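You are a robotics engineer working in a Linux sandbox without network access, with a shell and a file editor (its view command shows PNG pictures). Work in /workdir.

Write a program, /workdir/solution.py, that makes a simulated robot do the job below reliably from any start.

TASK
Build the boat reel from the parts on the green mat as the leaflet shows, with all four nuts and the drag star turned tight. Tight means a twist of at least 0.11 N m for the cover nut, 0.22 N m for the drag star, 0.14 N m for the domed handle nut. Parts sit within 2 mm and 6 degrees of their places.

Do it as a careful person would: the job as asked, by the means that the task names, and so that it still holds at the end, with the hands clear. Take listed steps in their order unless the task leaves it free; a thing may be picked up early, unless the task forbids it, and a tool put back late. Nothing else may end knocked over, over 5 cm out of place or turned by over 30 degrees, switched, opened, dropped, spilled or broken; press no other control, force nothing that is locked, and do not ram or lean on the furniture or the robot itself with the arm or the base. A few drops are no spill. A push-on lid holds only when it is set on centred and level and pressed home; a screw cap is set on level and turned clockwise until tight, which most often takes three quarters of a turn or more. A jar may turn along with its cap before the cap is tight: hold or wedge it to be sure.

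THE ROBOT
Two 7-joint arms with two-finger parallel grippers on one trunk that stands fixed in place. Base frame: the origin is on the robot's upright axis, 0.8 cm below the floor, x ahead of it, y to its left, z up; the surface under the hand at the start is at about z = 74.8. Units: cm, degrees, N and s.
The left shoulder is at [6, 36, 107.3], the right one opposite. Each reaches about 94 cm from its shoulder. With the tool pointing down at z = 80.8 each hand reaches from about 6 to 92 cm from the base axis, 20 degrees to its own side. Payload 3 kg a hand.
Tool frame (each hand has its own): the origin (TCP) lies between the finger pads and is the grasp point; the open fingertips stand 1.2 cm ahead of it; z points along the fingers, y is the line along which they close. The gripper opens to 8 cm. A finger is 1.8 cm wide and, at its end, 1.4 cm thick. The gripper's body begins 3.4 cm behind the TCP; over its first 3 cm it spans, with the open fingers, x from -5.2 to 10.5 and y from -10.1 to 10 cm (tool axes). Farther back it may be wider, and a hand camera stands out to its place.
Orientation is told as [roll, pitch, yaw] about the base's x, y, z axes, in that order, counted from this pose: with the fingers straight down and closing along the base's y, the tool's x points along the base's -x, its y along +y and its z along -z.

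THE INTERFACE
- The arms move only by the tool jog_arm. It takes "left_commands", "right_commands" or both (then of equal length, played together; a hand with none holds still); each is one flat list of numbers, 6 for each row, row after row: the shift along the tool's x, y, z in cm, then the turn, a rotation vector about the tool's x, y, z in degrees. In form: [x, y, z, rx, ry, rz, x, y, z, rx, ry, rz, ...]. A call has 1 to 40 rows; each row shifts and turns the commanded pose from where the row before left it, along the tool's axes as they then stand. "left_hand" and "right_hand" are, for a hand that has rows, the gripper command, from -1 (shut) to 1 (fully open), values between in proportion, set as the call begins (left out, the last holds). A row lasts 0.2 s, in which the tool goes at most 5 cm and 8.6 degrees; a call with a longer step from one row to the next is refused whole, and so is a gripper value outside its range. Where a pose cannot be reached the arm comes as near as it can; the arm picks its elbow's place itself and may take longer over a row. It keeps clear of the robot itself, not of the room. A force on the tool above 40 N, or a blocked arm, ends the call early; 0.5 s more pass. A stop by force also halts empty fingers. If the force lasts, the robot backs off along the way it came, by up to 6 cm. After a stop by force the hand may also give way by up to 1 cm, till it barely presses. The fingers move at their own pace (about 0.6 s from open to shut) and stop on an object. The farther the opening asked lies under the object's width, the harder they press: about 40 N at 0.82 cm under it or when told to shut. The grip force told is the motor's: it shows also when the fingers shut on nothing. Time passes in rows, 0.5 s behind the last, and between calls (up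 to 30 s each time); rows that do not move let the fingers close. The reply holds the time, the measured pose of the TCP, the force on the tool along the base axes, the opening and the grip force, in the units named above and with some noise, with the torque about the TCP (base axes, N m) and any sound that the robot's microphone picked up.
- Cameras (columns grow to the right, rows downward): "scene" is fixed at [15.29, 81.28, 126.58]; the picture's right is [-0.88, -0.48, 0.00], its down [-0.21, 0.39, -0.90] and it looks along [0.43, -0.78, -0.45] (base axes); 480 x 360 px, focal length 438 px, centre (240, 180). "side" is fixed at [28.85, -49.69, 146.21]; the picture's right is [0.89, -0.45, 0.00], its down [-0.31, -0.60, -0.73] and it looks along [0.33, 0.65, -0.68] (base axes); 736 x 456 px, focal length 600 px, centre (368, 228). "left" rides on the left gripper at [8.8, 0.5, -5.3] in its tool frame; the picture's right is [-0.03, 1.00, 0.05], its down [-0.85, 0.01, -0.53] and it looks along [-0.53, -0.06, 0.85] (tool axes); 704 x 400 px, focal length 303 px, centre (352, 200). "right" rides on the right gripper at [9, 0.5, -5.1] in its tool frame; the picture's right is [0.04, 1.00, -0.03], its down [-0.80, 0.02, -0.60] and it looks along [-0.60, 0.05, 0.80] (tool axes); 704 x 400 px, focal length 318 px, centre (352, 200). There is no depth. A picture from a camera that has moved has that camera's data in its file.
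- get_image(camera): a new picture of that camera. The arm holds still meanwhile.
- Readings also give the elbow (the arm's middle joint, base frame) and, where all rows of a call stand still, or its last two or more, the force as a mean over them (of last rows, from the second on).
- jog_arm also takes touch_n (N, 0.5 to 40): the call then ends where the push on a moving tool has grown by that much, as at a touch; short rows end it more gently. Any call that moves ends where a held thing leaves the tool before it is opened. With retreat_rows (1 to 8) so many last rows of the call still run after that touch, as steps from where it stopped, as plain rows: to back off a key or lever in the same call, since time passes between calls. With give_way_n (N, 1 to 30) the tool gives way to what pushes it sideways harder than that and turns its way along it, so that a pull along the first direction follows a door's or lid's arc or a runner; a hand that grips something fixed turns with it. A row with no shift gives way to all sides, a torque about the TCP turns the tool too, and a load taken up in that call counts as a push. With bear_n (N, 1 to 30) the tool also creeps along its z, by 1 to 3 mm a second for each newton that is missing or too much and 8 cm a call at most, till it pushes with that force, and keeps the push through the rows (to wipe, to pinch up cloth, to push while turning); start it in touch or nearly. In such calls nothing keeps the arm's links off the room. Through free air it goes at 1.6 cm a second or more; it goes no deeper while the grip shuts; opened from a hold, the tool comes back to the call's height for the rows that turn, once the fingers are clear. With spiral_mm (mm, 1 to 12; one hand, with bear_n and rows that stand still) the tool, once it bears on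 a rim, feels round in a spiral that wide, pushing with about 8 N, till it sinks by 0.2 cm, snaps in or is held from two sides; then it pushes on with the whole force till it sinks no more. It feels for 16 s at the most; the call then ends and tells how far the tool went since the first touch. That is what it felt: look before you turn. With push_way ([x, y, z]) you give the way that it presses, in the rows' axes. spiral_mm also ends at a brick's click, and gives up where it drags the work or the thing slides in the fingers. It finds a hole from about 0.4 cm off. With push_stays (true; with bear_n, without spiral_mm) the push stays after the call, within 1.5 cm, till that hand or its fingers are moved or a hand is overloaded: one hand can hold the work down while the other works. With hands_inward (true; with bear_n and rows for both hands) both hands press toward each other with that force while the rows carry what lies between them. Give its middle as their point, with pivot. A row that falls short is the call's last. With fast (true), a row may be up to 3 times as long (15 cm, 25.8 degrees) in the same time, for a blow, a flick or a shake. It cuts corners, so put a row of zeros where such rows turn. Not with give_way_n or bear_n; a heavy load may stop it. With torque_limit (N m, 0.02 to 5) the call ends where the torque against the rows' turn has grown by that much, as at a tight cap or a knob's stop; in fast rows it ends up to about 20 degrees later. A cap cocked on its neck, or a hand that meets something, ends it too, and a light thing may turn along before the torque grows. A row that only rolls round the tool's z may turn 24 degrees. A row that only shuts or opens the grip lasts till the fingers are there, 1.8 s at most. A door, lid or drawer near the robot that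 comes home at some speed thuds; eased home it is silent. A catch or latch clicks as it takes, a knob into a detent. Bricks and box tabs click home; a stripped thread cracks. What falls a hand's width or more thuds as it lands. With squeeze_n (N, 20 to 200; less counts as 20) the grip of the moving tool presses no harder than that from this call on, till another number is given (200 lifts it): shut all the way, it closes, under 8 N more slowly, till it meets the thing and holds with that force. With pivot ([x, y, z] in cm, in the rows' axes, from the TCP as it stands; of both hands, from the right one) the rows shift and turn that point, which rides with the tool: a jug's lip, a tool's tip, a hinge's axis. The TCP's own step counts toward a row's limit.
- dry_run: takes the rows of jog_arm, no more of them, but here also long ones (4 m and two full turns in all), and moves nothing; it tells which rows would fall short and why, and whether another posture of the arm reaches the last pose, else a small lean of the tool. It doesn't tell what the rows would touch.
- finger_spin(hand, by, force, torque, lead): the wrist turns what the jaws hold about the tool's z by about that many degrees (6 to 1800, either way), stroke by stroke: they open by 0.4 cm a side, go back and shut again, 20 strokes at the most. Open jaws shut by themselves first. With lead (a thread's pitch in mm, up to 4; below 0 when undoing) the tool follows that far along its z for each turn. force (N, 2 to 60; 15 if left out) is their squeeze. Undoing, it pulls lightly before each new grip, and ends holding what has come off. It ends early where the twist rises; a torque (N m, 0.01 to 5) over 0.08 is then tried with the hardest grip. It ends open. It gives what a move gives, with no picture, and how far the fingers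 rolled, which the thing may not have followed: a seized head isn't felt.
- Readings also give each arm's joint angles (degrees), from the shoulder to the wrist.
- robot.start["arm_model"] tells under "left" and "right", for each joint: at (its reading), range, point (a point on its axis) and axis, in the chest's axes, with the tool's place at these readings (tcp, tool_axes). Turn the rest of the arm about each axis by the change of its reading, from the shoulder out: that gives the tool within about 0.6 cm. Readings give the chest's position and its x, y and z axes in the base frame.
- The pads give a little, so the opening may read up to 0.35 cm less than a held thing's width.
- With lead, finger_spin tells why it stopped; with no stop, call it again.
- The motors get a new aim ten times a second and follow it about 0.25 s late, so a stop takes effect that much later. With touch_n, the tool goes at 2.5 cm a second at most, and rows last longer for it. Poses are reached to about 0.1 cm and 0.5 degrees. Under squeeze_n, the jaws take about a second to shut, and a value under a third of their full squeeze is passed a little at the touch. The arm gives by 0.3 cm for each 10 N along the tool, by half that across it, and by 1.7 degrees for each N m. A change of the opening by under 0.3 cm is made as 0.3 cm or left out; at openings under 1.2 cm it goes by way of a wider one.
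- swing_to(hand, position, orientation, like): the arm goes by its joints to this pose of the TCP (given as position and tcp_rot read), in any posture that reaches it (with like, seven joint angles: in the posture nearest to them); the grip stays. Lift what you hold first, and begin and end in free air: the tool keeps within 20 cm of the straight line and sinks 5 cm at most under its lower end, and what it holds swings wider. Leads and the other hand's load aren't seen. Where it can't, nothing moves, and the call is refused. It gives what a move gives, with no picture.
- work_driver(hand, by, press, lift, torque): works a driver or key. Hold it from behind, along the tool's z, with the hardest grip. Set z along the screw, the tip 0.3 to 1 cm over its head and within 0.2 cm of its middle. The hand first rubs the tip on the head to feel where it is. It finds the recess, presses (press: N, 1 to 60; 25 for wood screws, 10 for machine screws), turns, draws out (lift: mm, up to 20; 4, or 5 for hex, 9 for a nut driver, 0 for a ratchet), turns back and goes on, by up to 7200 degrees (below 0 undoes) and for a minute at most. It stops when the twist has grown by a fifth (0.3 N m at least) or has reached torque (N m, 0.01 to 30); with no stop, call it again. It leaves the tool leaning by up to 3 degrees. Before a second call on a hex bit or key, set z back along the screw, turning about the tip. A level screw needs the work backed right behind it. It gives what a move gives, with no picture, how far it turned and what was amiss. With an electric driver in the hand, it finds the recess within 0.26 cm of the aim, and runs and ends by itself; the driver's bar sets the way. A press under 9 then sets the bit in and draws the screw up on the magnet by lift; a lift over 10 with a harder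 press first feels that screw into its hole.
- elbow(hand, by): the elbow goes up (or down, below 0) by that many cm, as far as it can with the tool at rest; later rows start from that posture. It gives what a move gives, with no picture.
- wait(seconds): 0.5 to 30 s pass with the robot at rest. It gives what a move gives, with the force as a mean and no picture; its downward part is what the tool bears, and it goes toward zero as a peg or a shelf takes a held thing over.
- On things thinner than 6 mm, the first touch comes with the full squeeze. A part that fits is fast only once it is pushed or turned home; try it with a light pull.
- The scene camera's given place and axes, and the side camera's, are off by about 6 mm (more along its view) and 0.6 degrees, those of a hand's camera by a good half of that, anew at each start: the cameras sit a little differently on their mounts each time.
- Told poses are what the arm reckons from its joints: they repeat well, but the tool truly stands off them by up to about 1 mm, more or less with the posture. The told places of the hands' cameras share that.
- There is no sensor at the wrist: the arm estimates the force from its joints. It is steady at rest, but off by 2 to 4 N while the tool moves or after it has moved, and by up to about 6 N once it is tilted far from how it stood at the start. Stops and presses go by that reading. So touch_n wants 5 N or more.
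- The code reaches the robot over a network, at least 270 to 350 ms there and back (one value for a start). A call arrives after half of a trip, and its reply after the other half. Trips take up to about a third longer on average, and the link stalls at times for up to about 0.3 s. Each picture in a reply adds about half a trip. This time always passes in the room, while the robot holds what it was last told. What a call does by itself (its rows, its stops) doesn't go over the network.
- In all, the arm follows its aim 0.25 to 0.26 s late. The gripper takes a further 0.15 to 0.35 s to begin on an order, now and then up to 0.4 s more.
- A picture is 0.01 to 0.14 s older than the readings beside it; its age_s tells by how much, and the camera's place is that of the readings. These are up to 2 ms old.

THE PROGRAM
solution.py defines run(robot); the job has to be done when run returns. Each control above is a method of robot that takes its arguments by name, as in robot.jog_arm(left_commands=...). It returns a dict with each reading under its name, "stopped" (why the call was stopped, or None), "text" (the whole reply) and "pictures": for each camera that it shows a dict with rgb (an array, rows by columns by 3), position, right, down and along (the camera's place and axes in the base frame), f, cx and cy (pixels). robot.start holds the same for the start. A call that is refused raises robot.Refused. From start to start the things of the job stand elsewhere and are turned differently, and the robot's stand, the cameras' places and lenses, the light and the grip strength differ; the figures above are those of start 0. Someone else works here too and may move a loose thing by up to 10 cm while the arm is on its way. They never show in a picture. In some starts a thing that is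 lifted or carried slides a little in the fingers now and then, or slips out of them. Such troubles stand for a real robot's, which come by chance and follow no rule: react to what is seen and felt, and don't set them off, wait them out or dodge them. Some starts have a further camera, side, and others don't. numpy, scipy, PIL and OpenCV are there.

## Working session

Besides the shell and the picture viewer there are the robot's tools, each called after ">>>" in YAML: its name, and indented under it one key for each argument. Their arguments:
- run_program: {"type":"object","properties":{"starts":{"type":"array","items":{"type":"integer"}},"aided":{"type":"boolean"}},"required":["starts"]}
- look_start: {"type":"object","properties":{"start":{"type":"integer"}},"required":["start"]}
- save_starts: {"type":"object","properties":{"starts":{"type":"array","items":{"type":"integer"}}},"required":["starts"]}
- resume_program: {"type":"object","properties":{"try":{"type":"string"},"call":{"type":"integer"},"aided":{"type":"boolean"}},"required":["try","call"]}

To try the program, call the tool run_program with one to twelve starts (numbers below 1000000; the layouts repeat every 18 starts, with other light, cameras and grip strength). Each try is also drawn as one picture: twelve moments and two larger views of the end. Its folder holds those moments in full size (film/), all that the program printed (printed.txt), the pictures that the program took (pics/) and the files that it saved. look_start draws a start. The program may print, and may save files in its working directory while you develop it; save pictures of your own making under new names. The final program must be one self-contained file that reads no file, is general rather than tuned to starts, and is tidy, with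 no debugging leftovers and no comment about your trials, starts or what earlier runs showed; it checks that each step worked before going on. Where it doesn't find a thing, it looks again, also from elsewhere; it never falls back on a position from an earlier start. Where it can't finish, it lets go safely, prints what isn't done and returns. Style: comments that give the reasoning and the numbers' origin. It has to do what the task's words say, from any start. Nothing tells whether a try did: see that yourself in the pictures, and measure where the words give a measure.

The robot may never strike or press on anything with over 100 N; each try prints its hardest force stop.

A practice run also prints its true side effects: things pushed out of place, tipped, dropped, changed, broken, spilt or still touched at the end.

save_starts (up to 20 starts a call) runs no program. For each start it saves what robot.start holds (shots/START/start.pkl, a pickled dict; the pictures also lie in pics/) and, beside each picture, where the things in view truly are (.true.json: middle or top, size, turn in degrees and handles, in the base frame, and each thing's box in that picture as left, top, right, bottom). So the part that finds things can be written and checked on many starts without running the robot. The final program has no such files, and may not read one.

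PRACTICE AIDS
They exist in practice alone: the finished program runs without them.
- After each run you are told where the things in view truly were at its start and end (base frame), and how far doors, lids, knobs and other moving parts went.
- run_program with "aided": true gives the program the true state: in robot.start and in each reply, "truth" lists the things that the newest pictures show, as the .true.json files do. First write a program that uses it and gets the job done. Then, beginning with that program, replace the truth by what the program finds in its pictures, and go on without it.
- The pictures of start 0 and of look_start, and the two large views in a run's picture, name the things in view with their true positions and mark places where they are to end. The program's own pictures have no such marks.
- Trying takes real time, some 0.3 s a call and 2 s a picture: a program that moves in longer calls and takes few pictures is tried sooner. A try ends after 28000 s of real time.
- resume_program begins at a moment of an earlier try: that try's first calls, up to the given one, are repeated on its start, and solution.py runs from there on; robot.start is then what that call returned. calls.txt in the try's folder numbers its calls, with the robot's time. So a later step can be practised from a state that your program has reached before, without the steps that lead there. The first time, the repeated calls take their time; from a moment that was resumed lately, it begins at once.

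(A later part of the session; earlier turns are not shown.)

```bash
cd /workdir && ls . src dev runs && wc -l src/*.py dev/*.py && cat src/00_head.py src/10_solids.py
```

```text
.:
__pycache__
dev
pics
runs
shots
solution.py
src
start0
v

dev:
b.sh
ba.py
base.py
e1.py
e2.py
e3.py
e4.py
e5.py
e6.py
e7.py
e8.py
frames.pkl
hand.py
hooks.py
leaf.py
lib.py
lines.py
m1.py
m2.py
m3.py
m4.py
m5.py
m6.py
mont.py
sheet.py
sk.py
t_frame.py
tr.py
tri.py
vw.py

runs:
002_start4
004_start4
005_start4
006_start4
007_start3
008_start14
009_start13
009_start2
009_start6
009_start9
010_start10
010_start14
010_start16
011_start16
012_start16

src:
00_head.py
10_solids.py
20_models.py
30_vision.py
35_search.py
40_arm.py
50_bench.py
60_parts.py
   90 src/00_head.py
  167 src/10_solids.py
  123 src/20_models.py
  159 src/30_vision.py
  122 src/35_search.py
  126 src/40_arm.py
  115 src/50_bench.py
   34 src/60_parts.py
   47 dev/ba.py
   46 dev/base.py
   29 dev/e1.py
   40 dev/e2.py
   53 dev/e3.py
   16 dev/e4.py
   16 dev/e5.py
   12 dev/e6.py
   22 dev/e7.py
   22 dev/e8.py
   22 dev/hand.py
   53 dev/hooks.py
   13 dev/leaf.py
   55 dev/lib.py
   22 dev/lines.py
   36 dev/m1.py
   21 dev/m2.py
   20 dev/m3.py
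   19 dev/m4.py
   19 dev/m5.py
   20 dev/m6.py
   13 dev/mont.py
   10 dev/sheet.py
   78 dev/sk.py
   23 dev/t_frame.py
    8 dev/tr.py
   12 dev/tri.py
   24 dev/vw.py
 1707 total
"""Builds the boat reel from the parts on the green mat, in the leaflet's order.

Every part is found by fitting an edge model of it to the hand cameras' pictures. It is
measured again in the fingers, brought over its place, lowered by feel, and looked at once
it is let go. Units: cm, degrees, N.
"""
import copy
import itertools
import math

import cv2
import numpy as np
from scipy import ndimage, optimize
from scipy.spatial.transform import Rotation

UP = np.array([0.0, 0.0, 1.0])


class Failed(Exception):
    """A step did not work."""


# ---------------------------------------------------------------- geometry

def norm(v):
    return np.linalg.norm(v, axis=-1)


def unit(v):
    return np.asarray(v, float) / np.maximum(norm(v), 1e-12)[..., None]


def turn(rotvec):
    return Rotation.from_rotvec(rotvec, degrees=True).as_matrix()


def rotvec_of(R):
    return Rotation.from_matrix(R).as_rotvec(degrees=True)


def about_z(angle):
    return turn([0, 0, angle])


def heading(angle):
    return np.array([math.cos(math.radians(angle)), math.sin(math.radians(angle)), 0.0])


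def azimuth(v):
    return math.degrees(math.atan2(v[1], v[0]))


def wrap(angle, period=360.0):
    return (angle + period / 2) % period - period / 2


def swing(a, b):
    """The shortest rotation that takes direction a to direction b."""
    axis = np.cross(a, b)
    angle = math.degrees(math.atan2(norm(axis), np.dot(a, b)))
    return turn(unit(axis if norm(axis) > 1e-9 else np.cross(a, [0.6, 0.8, 0.0])) * angle)


class Pose:
    """A place p and axes R (as columns)."""

    def __init__(self, p=(0, 0, 0), R=np.eye(3)):
        self.p, self.R = np.array(p, float), np.array(R, float)

    def __call__(self, points):
        return np.asarray(points, float) @ self.R.T + self.p

    def __mul__(self, other):
        return Pose(self(other.p), self.R @ other.R)

    def inverse(self):
        return Pose(-self.R.T @ self.p, self.R.T)

    def moved(self, shift):
        return Pose(self.p + shift, self.R)

    @property
    def yaw(self):
        return azimuth(self.R[:, 0])

    @property
    def tilt(self):
        return math.degrees(math.acos(np.clip(self.R[2, 2], -1, 1)))


# ---------------------------------------------------------------- solids and their edges
# An edge is a table with one row for each sample: point (3), tangent (3), and the side that
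# is brighter when one walks along it, seen from above: 1 left, -1 right, 0 not known.

SAMPLE = 0.16  # spacing of the samples: some 3 px from 15 cm away


def line_edge(a, b, bright=0):
    a, b = np.array(a, float), np.array(b, float)
    n = int(np.clip(norm(b - a) / SAMPLE, 1, 16))
    t = (np.arange(n)[:, None] + 0.5) / n
    return np.c_[a + t * (b - a), np.tile(unit(b - a), (n, 1)), np.full(n, bright)]


def circle_edge(x, y, z, r, bright=0):
    n = int(np.clip(2 * math.pi * r / SAMPLE, 20, 90))
    a = np.arange(n) * 2 * math.pi / n
    c, s = np.cos(a), np.sin(a)
    return np.c_[x + r * c, y + r * s, np.full(n, z), -s, c, np.zeros(n), np.full(n, bright)]


def span(origin, step, low, high):
    """The range of t in which origin + t * step lies between low and high."""
    step = np.where(abs(step) < 1e-9, 1e-9, step)
    a, b = (low - origin) / step, (high - origin) / step
    return np.minimum(a, b), np.maximum(a, b)


def spaced(a, b, step):
    return np.linspace(a, b, math.ceil(np.max(abs(np.subtract(b, a))) / step) + 1)


def tapered_box(sections, step):
    """Points on the skin of a body whose cross sections (z, x0, x1, y0, y1) are rectangles."""
    slices = np.vstack([spaced(a, b, step) for a, b in zip(sections, sections[1:])])
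    points = []
    for i, (z, x0, x1, y0, y1) in enumerate(slices):
        points += [(x, y, z) for x in spaced(x0, x1, step) for y in spaced(y0, y1, step)
                   if i in (0, len(slices) - 1) or x in (x0, x1) or y in (y0, y1)]
    return np.unique(np.round(points, 3), axis=0)


class Rod:
    """An upright cylinder with bores (x, y, radius). `show` names the edges that a picture
    has: t(op rim), b(ottom rim), s(ides), h(oles); capitals where the top is the brighter side."""

    def __init__(self, r, z0, z1, show='', at=(0, 0), bores=()):
        self.r, self.z0, self.z1, self.show = r, z0, z1, show
        self.at, self.bores = np.array(at, float)[:2], bores

    def edges(self, eye):
        out = []
        if 't' in self.show.lower():
            out.append(circle_edge(*self.at, self.z1, self.r, int('T' in self.show)))
        if 'b' in self.show:
            out.append(circle_edge(*self.at, self.z0, self.r))
        if 'h' in self.show.lower():
            out += [circle_edge(x, y, self.z1, r, -int('H' in self.show)) for x, y, r in self.bores]
        way = eye[:2] - self.at
        if 's' in self.show and norm(way) > 1.2 * self.r:
            half = math.degrees(math.acos(self.r / norm(way)))
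            for side in (-half, half):
                x, y = self.at + self.r * heading(azimuth(way) + side)[:2]
                out.append(line_edge((x, y, self.z0), (x, y, self.z1)))
        return out

    def hides(self, points, eye):
        ray = eye - points
        t0, t1 = np.clip(span(points[:, 2], ray[:, 2], self.z0 + 0.004, self.z1 - 0.004), 0, 1)
        start, flat = points[:, :2], ray[:, :2]
        t = np.clip(((self.at - start) * flat).sum(1) / np.maximum((flat * flat).sum(1), 1e-9), t0, t1)
        hit = (t1 > t0) & (norm(start + t[:, None] * flat - self.at) < self.r - 0.004)
        for x, y, r in self.bores:
            hit &= np.maximum(norm(start + t0[:, None] * flat - (x, y)),
                              norm(start + t1[:, None] * flat - (x, y))) > r + 0.004
        return hit

    def distance(self, points):
        side = norm(points[..., :2] - self.at) - self.r
        end = abs(points[..., 2] - (self.z0 + self.z1) / 2) - (self.z1 - self.z0) / 2
        return np.hypot(np.maximum(side, 0), np.maximum(end, 0)) + np.minimum(np.maximum(side, end), 0)

    def surface(self, step):
        return np.vstack([circle_edge(*self.at, z, self.r)[::2, :3] for z in spaced(self.z0, self.z1, step)])


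class Block:
    """A box between two corners; `show` 't' if its top rim is seen."""

    def __init__(self, low, high, show=''):
        self.low, self.high, self.show = np.array(low, float), np.array(high, float), show

    def edges(self, eye):
        (x0, y0, _), (x1, y1, z) = self.low, self.high
        return outline([(x0, y0), (x1, y0), (x1, y1), (x0, y1)], z).edges(eye) if self.show else []

    def hides(self, points, eye):
        t0, t1 = span(points, eye - points, self.low + 0.004, self.high - 0.004)
        return np.maximum(t0.max(1), 0) < np.minimum(t1.min(1), 1)

    def distance(self, points):
        d = abs(points - (self.low + self.high) / 2) - (self.high - self.low) / 2
        return norm(np.maximum(d, 0)) + np.minimum(d.max(-1), 0)

    def surface(self, step):
        (x0, y0, z0), (x1, y1, z1) = self.low, self.high
        return tapered_box([(z0, x0, x1, y0, y1), (z1, x0, x1, y0, y1)], step)


class Lines:
    """Edges that are seen but have no bulk."""

    def __init__(self, rows):
        self.rows = rows

    def edges(self, eye):
        return self.rows

    def hides(self, points, eye):
        return np.zeros(len(points), bool)

    def distance(self, points):
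        return np.full(points.shape[:-1], np.inf)

    def surface(self, step):
        return np.vstack(self.rows)[::3, :3]


def outline(corners, z, bright=0):
    """A closed level polygon."""
    corners = [(x, y, z) for x, y, *_ in corners]
    return Lines([line_edge(a, b, bright) for a, b in zip(corners, corners[1:] + corners[:1])])


class Body:
    """A shape (a list of solids) at a pose, in a size."""

    def __init__(self, shape, pose, scale=1.0):
        self.shape, self.pose, self.scale = shape, pose, scale

    def at(self, pose):
        return Body(self.shape, pose, self.scale)

    def point(self, local):
        return self.pose(np.asarray(local, float) * self.scale)

    def local(self, points):
        return (np.asarray(points) - self.pose.p) @ self.pose.R / self.scale

    def hides(self, points, eye):
        points, eye = self.local(points), self.local(eye)
        return np.any([solid.hides(points, eye) for solid in self.shape], axis=0)

    def distance(self, points):
        points = self.local(points)
        return np.min([solid.distance(points) for solid in self.shape], axis=0) * self.scale

    def edges(self, view, others=()):
        """The edge samples, in the body's own axes, that the view can see."""
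        eye = view.pose.p
        rows = np.vstack([edge for solid in self.shape for edge in solid.edges(self.local(eye))])
        rows = rows[view.shows(self.point(rows[:, :3]))]
        for body in (self, *others):
            rows = rows[~body.hides(self.point(rows[:, :3]), eye)]
        return rows
```

```bash
cd /workdir && cat src/20_models.py
```

```text
# ---------------------------------------------------------------- the reel's parts
# Sizes were measured from close pictures and are those of a reel whose posts stand 4.28 cm from
# its axis; the whole kit comes a few percent larger or smaller, which the fit of the frame
# tells. Each shape has its origin under its middle, z up, x toward the reel's foot.

POSTS = [heading(a)[:2] * 4.28 for a in (0, 115, -115)]
SHAFT = (-2.62, 0.0)  # the drive shaft stands opposite the foot

FRAME = [Rod(1.49, 2.3, 2.72, 'TH', bores=[(0, 0, 1.15)]),  # the bearing's cup
         Rod(5.17, 2.25, 2.38, 'TH', bores=[(0, 0, 4.84)]),  # bright rim of the side plate
         Rod(5.1, 0.5, 2.3),
         Block((-5.94, -6.13, 0), (7.92, 6.13, 0.51), 't'),  # the stand's base
         Block((6.09, -3.74, 0), (7.21, 3.74, 6.1), 't'),  # its upright
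         Block((4.55, -1.2, 2), (5.6, 1.2, 7.15)), Block((5.3, -3.3, 3), (6.2, 3.3, 5.65))]  # the foot
for post in POSTS:
    FRAME += [Rod(0.447, 2.35, 7.6, 'Ts', post), Rod(0.235, 7.6, 11.5, 's', post)]


class Kind:
    """A sort of part.

    rims: (height, radii) of the circles that it is first recognised by.
    paint: (radius, height) of a ring on its top, whose colour tells it from others.
    hold: (width, height of the fingertips) of the grip; `at` is the grip's middle, and `closing`
          the tool's yaws against the part if not all will do.
    period: degrees after which it looks the same; None if it is round.
    """

    def __init__(self, name, shape, rims, paint, colour, hold, at=(0, 0), closing=None, period=None):
        self.name, self.shape, self.rims, self.paint, self.colour = name, shape, rims, paint, colour
        (self.width, self.tips), self.at, self.closing, self.period = hold, at, closing, period
        skin = np.vstack([solid.surface(0.5) for solid in shape])
        self.skin, self.radius, self.height = skin, norm(skin[:, :2]).max(), skin[:, 2].max()


def ring(r, height, bore, show='TsH'):
    return Rod(r, 0, height, show, bores=[(0, 0, bore)])


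def star_shape():
    corners = [heading(72 * k) * r + heading(72 * k + 90) * w
               for k in range(5) for r, w in ((0.65, -0.47), (2.66, -0.235), (2.66, 0.235))]
    arms = [Rod(w, 0.3, 1.0, '', heading(72 * k) * r) for k in range(5) for r, w in ((1.3, 0.38), (1.9, 0.3), (2.4, 0.24))]
    return [Rod(1.05, 0, 0.5), ring(0.78, 1.0, 0.515, 'H'), outline(corners, 1.0), *arms]


def handle_shape():
    slot = [(0.42 * math.cos(a), np.clip(0.42 * math.sin(a), -0.29, 0.29)) for a in np.arange(16) * math.pi / 8]
    shape = [Block((-1.04, -0.8, 0), (1.04, 0.8, 0.6), 't'), outline(slot, 0.6, -1), Block((-5, -0.5, 0), (5, 0.5, 0.3))]
    for end in (-1, 1):
        shape += [outline([(end * 1.0, -0.69), (end * 5.06, -0.52), (end * 5.06, 0.52), (end * 1.0, 0.69)], 0.3),
                  Rod(0.6, 0.3, 1.6, '', (end * 4.59, 0)), Rod(0.8, 1.6, 2.6, '', (end * 4.59, 0)),
                  Rod(0.98, 2.6, 2.68, 't', (end * 4.59, 0)), Rod(0.7, 2.68, 3.0, '', (end * 4.59, 0))]
    return shape


BEARING = Kind('bearing', [ring(1.09, 1.0, 0.5), Rod(1.0, 0.99, 1.0, 'H', bores=[(0, 0, 0.9)]),
                           Rod(0.66, 0.99, 1.0, 'T', bores=[(0, 0, 0.6)])],
               (1.0, [1.1, 0.5]), (0.78, 1.0), 'red', (2.2, 0.47))
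SPOOL = Kind('spool', [Rod(0.47, 0, 1.0), Rod(3.57, 1.02, 1.08, 't'), Rod(3.18, 1.1, 4.7, 's'), Rod(3.57, 4.7, 4.76, 't'),
                       Rod(0.71, 4.8, 4.98, 't'), Rod(0.475, 4.98, 7.02, 's'), Rod(0.4, 7.02, 7.1, 't')],
             (4.76, [3.55]), (2.5, 4.8), 'gold', (0.94, 5.3))
BRIDGE = Kind('bridge', [Rod(5.13, 0, 0.4, 'tH', bores=[(0, 0, 0.5)] + [(*p, 0.27) for p in POSTS]),
                         Rod(0.47, 0.4, 5.8, 'st', SHAFT), Rod(0.3, 5.8, 6.4, '', SHAFT),
                         Rod(0.24, 6.4, 7.35, 's', SHAFT)],
              (0.4, [5.13, 0.5]), (3.5, 0.4), 'steel', (0.94, 4.0), SHAFT, period=360)
RATCHET = Kind('ratchet wheel', [ring(1.28, 0.4, 0.5, 'h'),
                                 outline([heading(30 * k) * r for k in range(12) for r in (1.54, 1.3)], 0.4)],
               (0.4, [1.42]), (0.9, 0.4), 'dark', (2.75, -0.4), period=30)
PINION = Kind('pinion', [ring(0.77, 1.5, 0.49, 'tH')], (1.5, [0.77, 0.49]), (0.62, 1.5), 'steel', (1.56, 0.7))
GEAR = Kind('drive gear', [ring(1.84, 1.0, 0.5, 'tH')], (1.0, [1.82, 0.5]), (1.2, 1.0), 'gold', (3.54, 0.3))
DISC = Kind('drag disc', [ring(1.59, 0.2, 0.52, 'th')], (0.2, [1.6]), (1.1, 0.2), 'dark', (3.2, -0.4))
PLATE = Kind('pressure plate', [Rod(1.48, 0, 0.18, 't'), Rod(0.71, 0.18, 0.86, 'tH', bores=[(0, 0, 0.5)])],
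             (0.18, [1.48]), (1.15, 0.18), 'steel', (1.42, 0.3))
COVER = Kind('gear cover', [Rod(5.12, 0, 2.6, 'tsh', bores=[(*SHAFT, 0.78)] + [(*p, 0.26) for p in POSTS]),
                            Rod(1.08, 2.6, 3.77, 'Ts')],
             (2.6, [5.12]), (3.6, 2.6), 'blue', (2.16, 2.85), period=360)
NUT = Kind('cover nut', [Rod(0.6, 0, 0.3), Rod(0.85, 0.3, 1.2, 'tH', bores=[(0, 0, 0.26)])],
           (1.2, [0.85, 0.26]), (0.56, 1.2), 'steel', (1.66, 0.25))
SLEEVE = Kind('spacer sleeve', [ring(0.745, 1.67, 0.51, 'tsbH')], (1.67, [0.745, 0.51]), (0.63, 1.67), 'steel', (1.48, 0.5))
STAR = Kind('drag star', star_shape(), (1.0, [0.515]), (0.7, 1.0), 'gold', (4.2, 0.2), closing=range(18, 360, 36), period=72)
HANDLE = Kind('handle', handle_shape(), (2.68, [0.98]), (0.5, 3.0), 'dark', (1.6, 0.12), closing=(0, 180), period=180)
CAP = Kind('handle nut', [Rod(1.0, 0, 1.25, 'ts'), Rod(0.6, 1.25, 1.46)], (1.25, [1.0]), (0.6, 1.35), 'gold', (1.94, 0.25))


# ---------------------------------------------------------------- the hand
# Cross sections (z, x0, x1, y0, y1) in the tool frame; a finger's y counts from its pad.

TIP = 1.2  # the fingertips stand this far ahead of the TCP
FINGER_TIP = [(TIP, -0.9, 0.9, 0, 1.3), (-0.6, -0.9, 0.9, 0, 1.35)]
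FINGER_NECK = [(-0.6, -1.05, 1.05, 0.7, 1.6), (-2.3, -1.05, 1.05, 1.6, 2.7), (-3.6, -1.05, 1.05, 1.2, 2.7)]
FINGER = np.vstack([tapered_box(FINGER_TIP, 0.35), tapered_box(FINGER_NECK, 0.45)])
HOUSING = np.vstack([
    tapered_box([(-3.4, -1.5, 1.5, -9.9, 9.9), (-4.3, -1.85, 1.85, -10.2, 10.2)], 0.45),
    tapered_box([(-4.3, -1.85, 1.85, -10.2, 10.2), (-12.6, -2.0, 2.0, -10.4, 10.4)], 0.9),
    tapered_box([(-4.3, -1.9, 1.9, -3.0, 3.0), (-9.4, -3.1, 3.1, -3.0, 3.0)], 0.7),  # it thickens toward the wrist
    tapered_box([(-4.5, -5.2, -2.0, -1.6, 1.6), (-8.2, -5.2, -2.0, -1.6, 1.6)], 0.5),  # box at the back
    tapered_box([(-4.4, 7.7, 11.4, -1.6, 1.6), (-8.0, 7.7, 11.4, -1.6, 1.6)], 0.5),  # camera
    tapered_box([(-6.5, 7.0, 9.0, -0.5, 0.5), (-9.4, 2.5, 5.0, -0.5, 0.5)], 0.5),  # its stalk
    tapered_box([(-10.5, -4.6, 4.6, -8.5, 8.5), (-16, -4.6, 4.6, -8.5, 8.5), (-17, -6, 6, -6, 6), (-27, -6, 6, -6, 6)], 2.5)])


def finger_points(opening):
    return np.vstack([(FINGER + (0, opening / 2, 0)) * (1, side, 1) for side in (-1, 1)])


def finger_pieces(opening):
    """Corners of convex pieces that cover the two fingers."""
    return [np.array([(x, side * (opening / 2 + y), z) for z, *across in piece
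                      for x in across[:2] for y in across[2:]])
            for side in (-1, 1) for piece in (FINGER_TIP, FINGER_NECK)]


def pad_seams(opening):
    """The lines where the black pads meet the light fingers, as the hand's own camera sees them."""
    rows = []
    for side in (-1, 1):
        front, back = side * (opening / 2 + 0.94), side * (opening / 2 + 0.8)
        rows += [line_edge((0.87, front, 0.65), (0.87, front, -0.55), side),
                 line_edge((0.75, back, -0.62), (-0.75, back, -0.62), side)]
    return [Lines(rows)]
```

```bash
cd /workdir && cat src/30_vision.py src/35_search.py
```

```text
# ---------------------------------------------------------------- pictures and model fitting

def sample(image, uv):
    """Bilinear samples of an image at pixel places of any shape (..., 2)."""
    flat = np.asarray(uv, np.float32).reshape(-1, 2)
    grid = np.resize(flat, (len(flat) // 512 + 1, 512, 2))  # cv2.remap wants short rows
    out = cv2.remap(image, grid, None, cv2.INTER_LINEAR, borderMode=cv2.BORDER_REPLICATE)
    return out.reshape(-1, *image.shape[2:])[:len(flat)].reshape(*np.shape(uv)[:-1], *image.shape[2:])


class Camera:
    """A hand camera. `error` is how it truly sits against its told pose: a shift and a
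    rotation vector in its own axes."""

    def __init__(self, mount):
        self.told_mount, self.error = mount, np.zeros(6)

    @property
    def correction(self):
        return Pose(self.error[:3], turn(self.error[3:]))

    @property
    def mount(self):
        return self.told_mount * self.correction


def told_pose(picture):
    axes = np.array([picture['right'], picture['down'], picture['along']]).T
    return Pose(picture['position'], Rotation.from_matrix(axes).as_matrix())


class View:
    """One picture of a hand camera, prepared for edge work."""

    def __init__(self, picture, camera, opening):
        self.camera, self.told, self.f = camera, told_pose(picture), picture['f']
        self.centre = np.array([picture['cx'], picture['cy']]) - 0.5
        self.tool = self.told * camera.told_mount.inverse()
        self.opening = opening
        self.rgb = np.asarray(picture['rgb'])
        self.smooth = cv2.GaussianBlur(self.rgb.astype(np.float32), (0, 0), 0.6)
        self.clear = np.zeros(self.rgb.shape[:2], np.uint8)
        self.clear[3:-3, 3:-3] = 1
        for piece in finger_pieces(opening):
            hull = cv2.convexHull(np.rint(self.project(self.tool(piece))).astype(np.int32))
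            cv2.fillConvexPoly(self.clear, hull, 0)
            cv2.polylines(self.clear, [hull], True, 0, 5)
        self.fields = {}

    @property
    def pose(self):
        return self.told * self.camera.correction

    def project(self, points):
        pose = self.pose
        q = (np.asarray(points) - pose.p) @ pose.R
        return q[..., :2] / np.maximum(q[..., 2:], 0.5) * self.f + self.centre

    def on_level(self, uv, z):
        """Where the rays through these pixels meet the level z."""
        pose = self.pose
        q = (np.asarray(uv, float) - self.centre) / self.f
        ray = q @ pose.R[:, :2].T + pose.R[:, 2]
        return pose.p + ray * (z - pose.p[2]) / np.minimum(ray[..., 2:], -1e-3)

    def shows(self, points):
        """Which points fall into the picture and not behind a finger."""
        return sample(self.clear, self.project(points)) > 0

    def with_fingers(self):
        """The same view with the fingers not masked."""
        view = copy.copy(self)
        view.clear = np.pad(np.ones_like(self.clear)[3:-3, 3:-3], 3)
        return view

    def field(self, blur):
        """Edge directions as doubled angles; their length goes from 0 (plain) to 1 (clear edge)."""
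        if blur not in self.fields:
            # On a log scale an edge is as strong in dim light as in bright.
            image = np.log(cv2.GaussianBlur(self.smooth, (0, 0), blur) + 25)
            gx = cv2.Sobel(image, cv2.CV_32F, 1, 0, scale=1 / 8)
            gy = cv2.Sobel(image, cv2.CV_32F, 0, 1, scale=1 / 8)
            xx, yy, xy = (gx * gx).mean(2), (gy * gy).mean(2), (gx * gy).mean(2)
            faint = 0.03 / (0.5 + blur)  # slope of a step of about a tenth in brightness
            self.fields[blur] = np.dstack([xx - yy, 2 * xy]) / (xx + yy + faint ** 2)[..., None]
        return self.fields[blur]

    def trace(self, body, rows):
        """Pixel places of edge samples, and their normals toward the edge's left side."""
        uv = self.project(body.point(rows[:, :3]))
        along = unit(self.project(body.point(rows[:, :3] + 0.01 * rows[:, 3:6])) - uv)
        return uv, np.c_[along[:, 1], -along[:, 0]]

    def agreement(self, uv, normal, blur):
        """1 where the picture has an edge with that normal, 0 where plain, -1 where one crosses."""
        doubled = np.stack([normal[..., 0] ** 2 - normal[..., 1] ** 2,
                            2 * normal[..., 0] * normal[..., 1]], -1)
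        return (sample(self.field(blur), uv) * doubled).sum(-1)

    def nearest_edges(self, uv, normal, bright, reach):
        """How far along each normal the likeliest edge lies, in px, and a weight for it."""
        steps = np.arange(-reach - 1, reach + 1.01, 0.25)
        sideways = np.c_[-normal[:, 1], normal[:, 0]]
        grid = (uv[:, None, None] + steps[None, :, None, None] * normal[:, None, None]
                + np.array([-1.0, 0, 1.0])[None, None, :, None] * sideways[:, None, None])
        profile = sample(self.smooth, grid).mean(2)
        profile /= profile.mean(1, keepdims=True) + 25
        slope = ndimage.gaussian_filter1d(profile, 2.0, axis=1, order=1, mode='nearest') * 4
        strength = np.sqrt((slope ** 2).mean(2))
        strength *= slope.mean(2) * bright[:, None] >= 0
        inner = strength[:, 1:-1]
        peaks = inner * (inner >= strength[:, :-2]) * (inner > strength[:, 2:]) * (abs(steps[1:-1]) <= reach)
        i = np.arange(len(uv))
        best = (np.sqrt(peaks) * np.exp(-(steps[1:-1] / reach) ** 2)).argmax(1)
        a, b, c = strength[i, best], strength[i, best + 1], strength[i, best + 2]
        offset = steps[best + 1] + 0.125 * np.clip((c - a) / np.maximum(2 * b - a - c, 1e-9), -1, 1)
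        return offset, np.clip((peaks[i, best] - 0.012) / 0.05, 0, 1)


def match(body, views, others=(), blur=0.6):
    """How well the body's edges lie on the pictures' edges: about 0.8 if it is there, 0 if not."""
    scores = []
    for view in views:
        rows = body.edges(view, others)
        if len(rows):
            scores.append(view.agreement(*view.trace(body, rows), blur))
    scores = np.concatenate(scores) if scores else []
    return float(np.sum(scores) / (len(scores) + 5))


def adjust(scene, spread, reaches, guess=0.0):
    """Least squares on edge distances. scene(x) lists (view, body, others) for the unknowns x,
    which are expected within `spread` of 0. Returns x and its covariance."""
    spread = np.asarray(spread, float)
    x, normal_matrix = np.zeros(len(spread)) + guess, np.diag(spread ** -2.0)
    for reach in reaches:
        found = []
        for view, body, others in scene(x):
            rows = body.edges(view, others)
            uv, normal = view.trace(body, rows)
            found.append((rows, normal, *view.nearest_edges(uv, normal, rows[:, 6], reach)))

        def across(y):
            return np.concatenate([(view.project(body.point(rows[:, :3])) * normal).sum(1)
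                                   for (view, body, _), (rows, normal, _, _) in zip(scene(y), found)])

        here = across(x)
        jacobian = np.array([(across(x + 1e-3 * e) - here) / 1e-3 for e in np.eye(len(x))]).T
        offset = np.concatenate([f[2] for f in found])
        strength = np.concatenate([f[3] for f in found])
        step = np.zeros(len(x))
        for width in np.geomspace(reach, max(0.4, reach / 5), 6):
            weight = strength / (1 + ((offset - jacobian @ step) / width) ** 2) ** 2 / 0.5 ** 2
            normal_matrix = jacobian.T @ (jacobian * weight[:, None]) + np.diag(spread ** -2.0)
            step = np.linalg.solve(normal_matrix, jacobian.T @ (weight * offset) - x / spread ** 2)
        x = x + step
    return x, np.linalg.inv(normal_matrix)


def refine(body, views, others=(), rise=0.0, lean=0.0, spin=0.0, grow=0.0, reaches=(3, 2, 1.5)):
    """Fits the body to the views. It may always shift sideways; rise (cm), lean and spin (degrees)
    and grow (share of its size) say how far it may change in those ways."""
    spread = np.array([1.0, 1.0, rise, lean, lean, spin, grow])
    free = spread > 0

    def changed(x):
        y = np.zeros(7)
        y[free] = x
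        R = body.pose.R @ turn(y[3:6])
        return Body(body.shape, Pose(body.pose.p + y[:3], R), body.scale * (1 + y[6]))

    def scene(x):
        trial = changed(x)
        return [(view, trial, others) for view in views]

    return changed(adjust(scene, spread[free], reaches)[0])


def grid(reach, step, heights=(0,)):
    """Shifts on a level square grid."""
    line = np.arange(-int(reach / step), int(reach / step) + 1) * step
    return np.array(list(itertools.product(line, line, heights)))


def scan(bodies, views, shifts, others=(), blur=1.0):
    """Tries each of the bodies at each shift; returns the best match and the body so placed."""
    best = (-np.inf, bodies[0])
    for body in bodies:
        total, count = np.zeros(len(shifts)), 5
        for view in views:
            rows = body.edges(view, others)
            rows = rows[::len(rows) * len(shifts) // 200000 + 1]
            uv = view.project(body.point(rows[:, :3])[None] + shifts[:, None])
            total += (view.agreement(uv, view.trace(body, rows)[1], blur) * sample(view.clear, uv)).sum(1)
            count += len(rows)
        if total.max() / count > best[0]:
            best = (total.max() / count, body.at(body.pose.moved(shifts[total.argmax()])))
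    return best


class Plan:
    """A view redrawn as seen from straight above. Level circles at any height are circles in it."""

    def __init__(self, view, level, middle, half, cell):
        self.eye, self.level, self.cell = view.pose.p, level, cell
        line = np.arange(-half, half, cell)
        x, y = np.meshgrid(middle[0] + line, middle[1] + line)
        self.points = np.dstack([x, y, np.full_like(x, level)])
        self.seen = view.shows(self.points)
        image = np.log(cv2.GaussianBlur(sample(view.smooth, view.project(self.points)), (0, 0), 0.6) + 25)
        gx = cv2.Sobel(image, cv2.CV_32F, 1, 0, scale=1 / 8)
        gy = cv2.Sobel(image, cv2.CV_32F, 0, 1, scale=1 / 8)
        xx, yy, xy = (gx * gx).mean(2), (gy * gy).mean(2), (gx * gy).mean(2)
        self.field = [part * self.seen / (xx + yy + 0.03 ** 2) for part in (xx - yy, 2 * xy)]

    def circles(self, z, radii, least, most=12):
        """(score, middle) of the places where concentric circles of these radii lie at height z."""
        grown = (self.eye[2] - self.level) / (self.eye[2] - z)
        radii = np.array(radii) * grown / self.cell
        n = int(radii.max()) + 2
        y, x = np.mgrid[-n:n + 1, -n:n + 1]
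        rings = [np.maximum(0, 1 - abs(np.hypot(x, y) - r)) for r in radii]
        kernel, angle = np.mean([r / r.sum() for r in rings], axis=0), 2 * np.arctan2(y, x)
        score = (cv2.filter2D(self.field[0], -1, kernel * np.cos(angle), borderType=cv2.BORDER_CONSTANT)
                 + cv2.filter2D(self.field[1], -1, kernel * np.sin(angle), borderType=cv2.BORDER_CONSTANT))
        peaks = (score >= cv2.dilate(score, np.ones((9, 9)))) & (score > least)
        found = zip(score[peaks], self.eye + (self.points[peaks] - self.eye) / grown)
        return sorted(found, key=lambda f: -f[0])[:most]


def find_frame(view, level):
    """The reel's frame in one view, as (match, body). Its size stands in for the unknown height."""
    plan = Plan(view, level + 2.4, (65, view.pose.p[1] / 3), 45, 0.15)
    seeds = [(score, middle, scale) for scale in np.arange(0.88, 1.1, 0.02)
             for score, middle in plan.circles(level + 2.4, np.array([5.17, 4.84]) * scale, 0.15, 2)]
    best = (0.0, None)
    for _, middle, scale in sorted(seeds, key=lambda seed: -seed[0])[:6]:
        turned = [Body(FRAME, Pose(middle - 2.4 * scale * UP, about_z(yaw)), scale) for yaw in range(0, 360, 5)]
        body = refine(scan(turned, [view], grid(0, 1))[1], [view], spin=5, grow=0.03)
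        best = max(best, (match(body, [view]), body), key=lambda b: b[0])
    return best


def calibrated(camera, views, rough):
    """Sets the camera's error and returns the frame. The hand's known shifts between the views give
    the frame's size and the camera's turn; the fingers in the pictures give the camera's place."""
    def scene(x):
        camera.error = x[:6]
        frame = Body(FRAME, Pose(rough.pose.p + x[6:9], about_z(rough.pose.yaw + x[9])), rough.scale + x[10])
        return [(view, frame, ()) for view in views] + fingers

    # The told camera pose is too far off for one edge search, so each thing is first found alone.
    camera.error = np.zeros(6)
    fingers = [(view.with_fingers(), Body(pad_seams(view.opening), view.tool), ()) for view in views]
    shifts = grid(1.2, 0.06, np.arange(-1.2, 1.21, 0.06)) @ views[0].tool.R.T
    shift = shifts[sum(contrasts(view, seams, shifts) for view, seams, _ in fingers).argmax()]
    marks = [np.array([(*post, z) for post in POSTS for z in (2.4, 9)])] * len(views)
    marks += [np.array([(0, y, 0) for y in (-4, 4)])] * len(views)
    alone = [refine(scan([rough], [view], grid(2.0, 0.2, np.arange(-2, 2.1, 0.5)), blur=1.5)[1], [view],
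                    rise=1, lean=1, spin=3, grow=0.03, reaches=(5, 3, 2, 1.5)) for view in views]
    alone += [seams.at(seams.pose.moved(shift)) for _, seams, _ in fingers]
    seen = [view.project(body.point(points)) for view, body, points in zip(views * 2, alone, marks)]
    spread = np.array([0.4] * 3 + [0.5] * 3 + [1, 1, 1, 2, 0.04])

    def misfit(x):
        return np.concatenate([(view.project(body.point(points)) - uv).ravel()
                               for (view, body, _), points, uv in zip(scene(x), marks, seen)] + [x / spread])

    guess = optimize.least_squares(misfit, np.zeros(11), loss='soft_l1').x
    return scene(adjust(scene, spread, (2.5, 1.5, 1.5), guess)[0])[0][1]


def contrasts(view, body, shifts):
    """For each shift of the body, how much brighter its edges are on the side that should be."""
    rows = body.edges(view)[::2]
    step = 1.5 * view.trace(body, rows)[1] * rows[:, 6:]
    uv = view.project(body.point(rows[:, :3])[None] + shifts[:, None])
    grey = np.log(view.smooth.mean(2) + 25)
    return np.clip(sample(grey, uv + step) - sample(grey, uv - step), -0.4, 0.4).sum(1)
```

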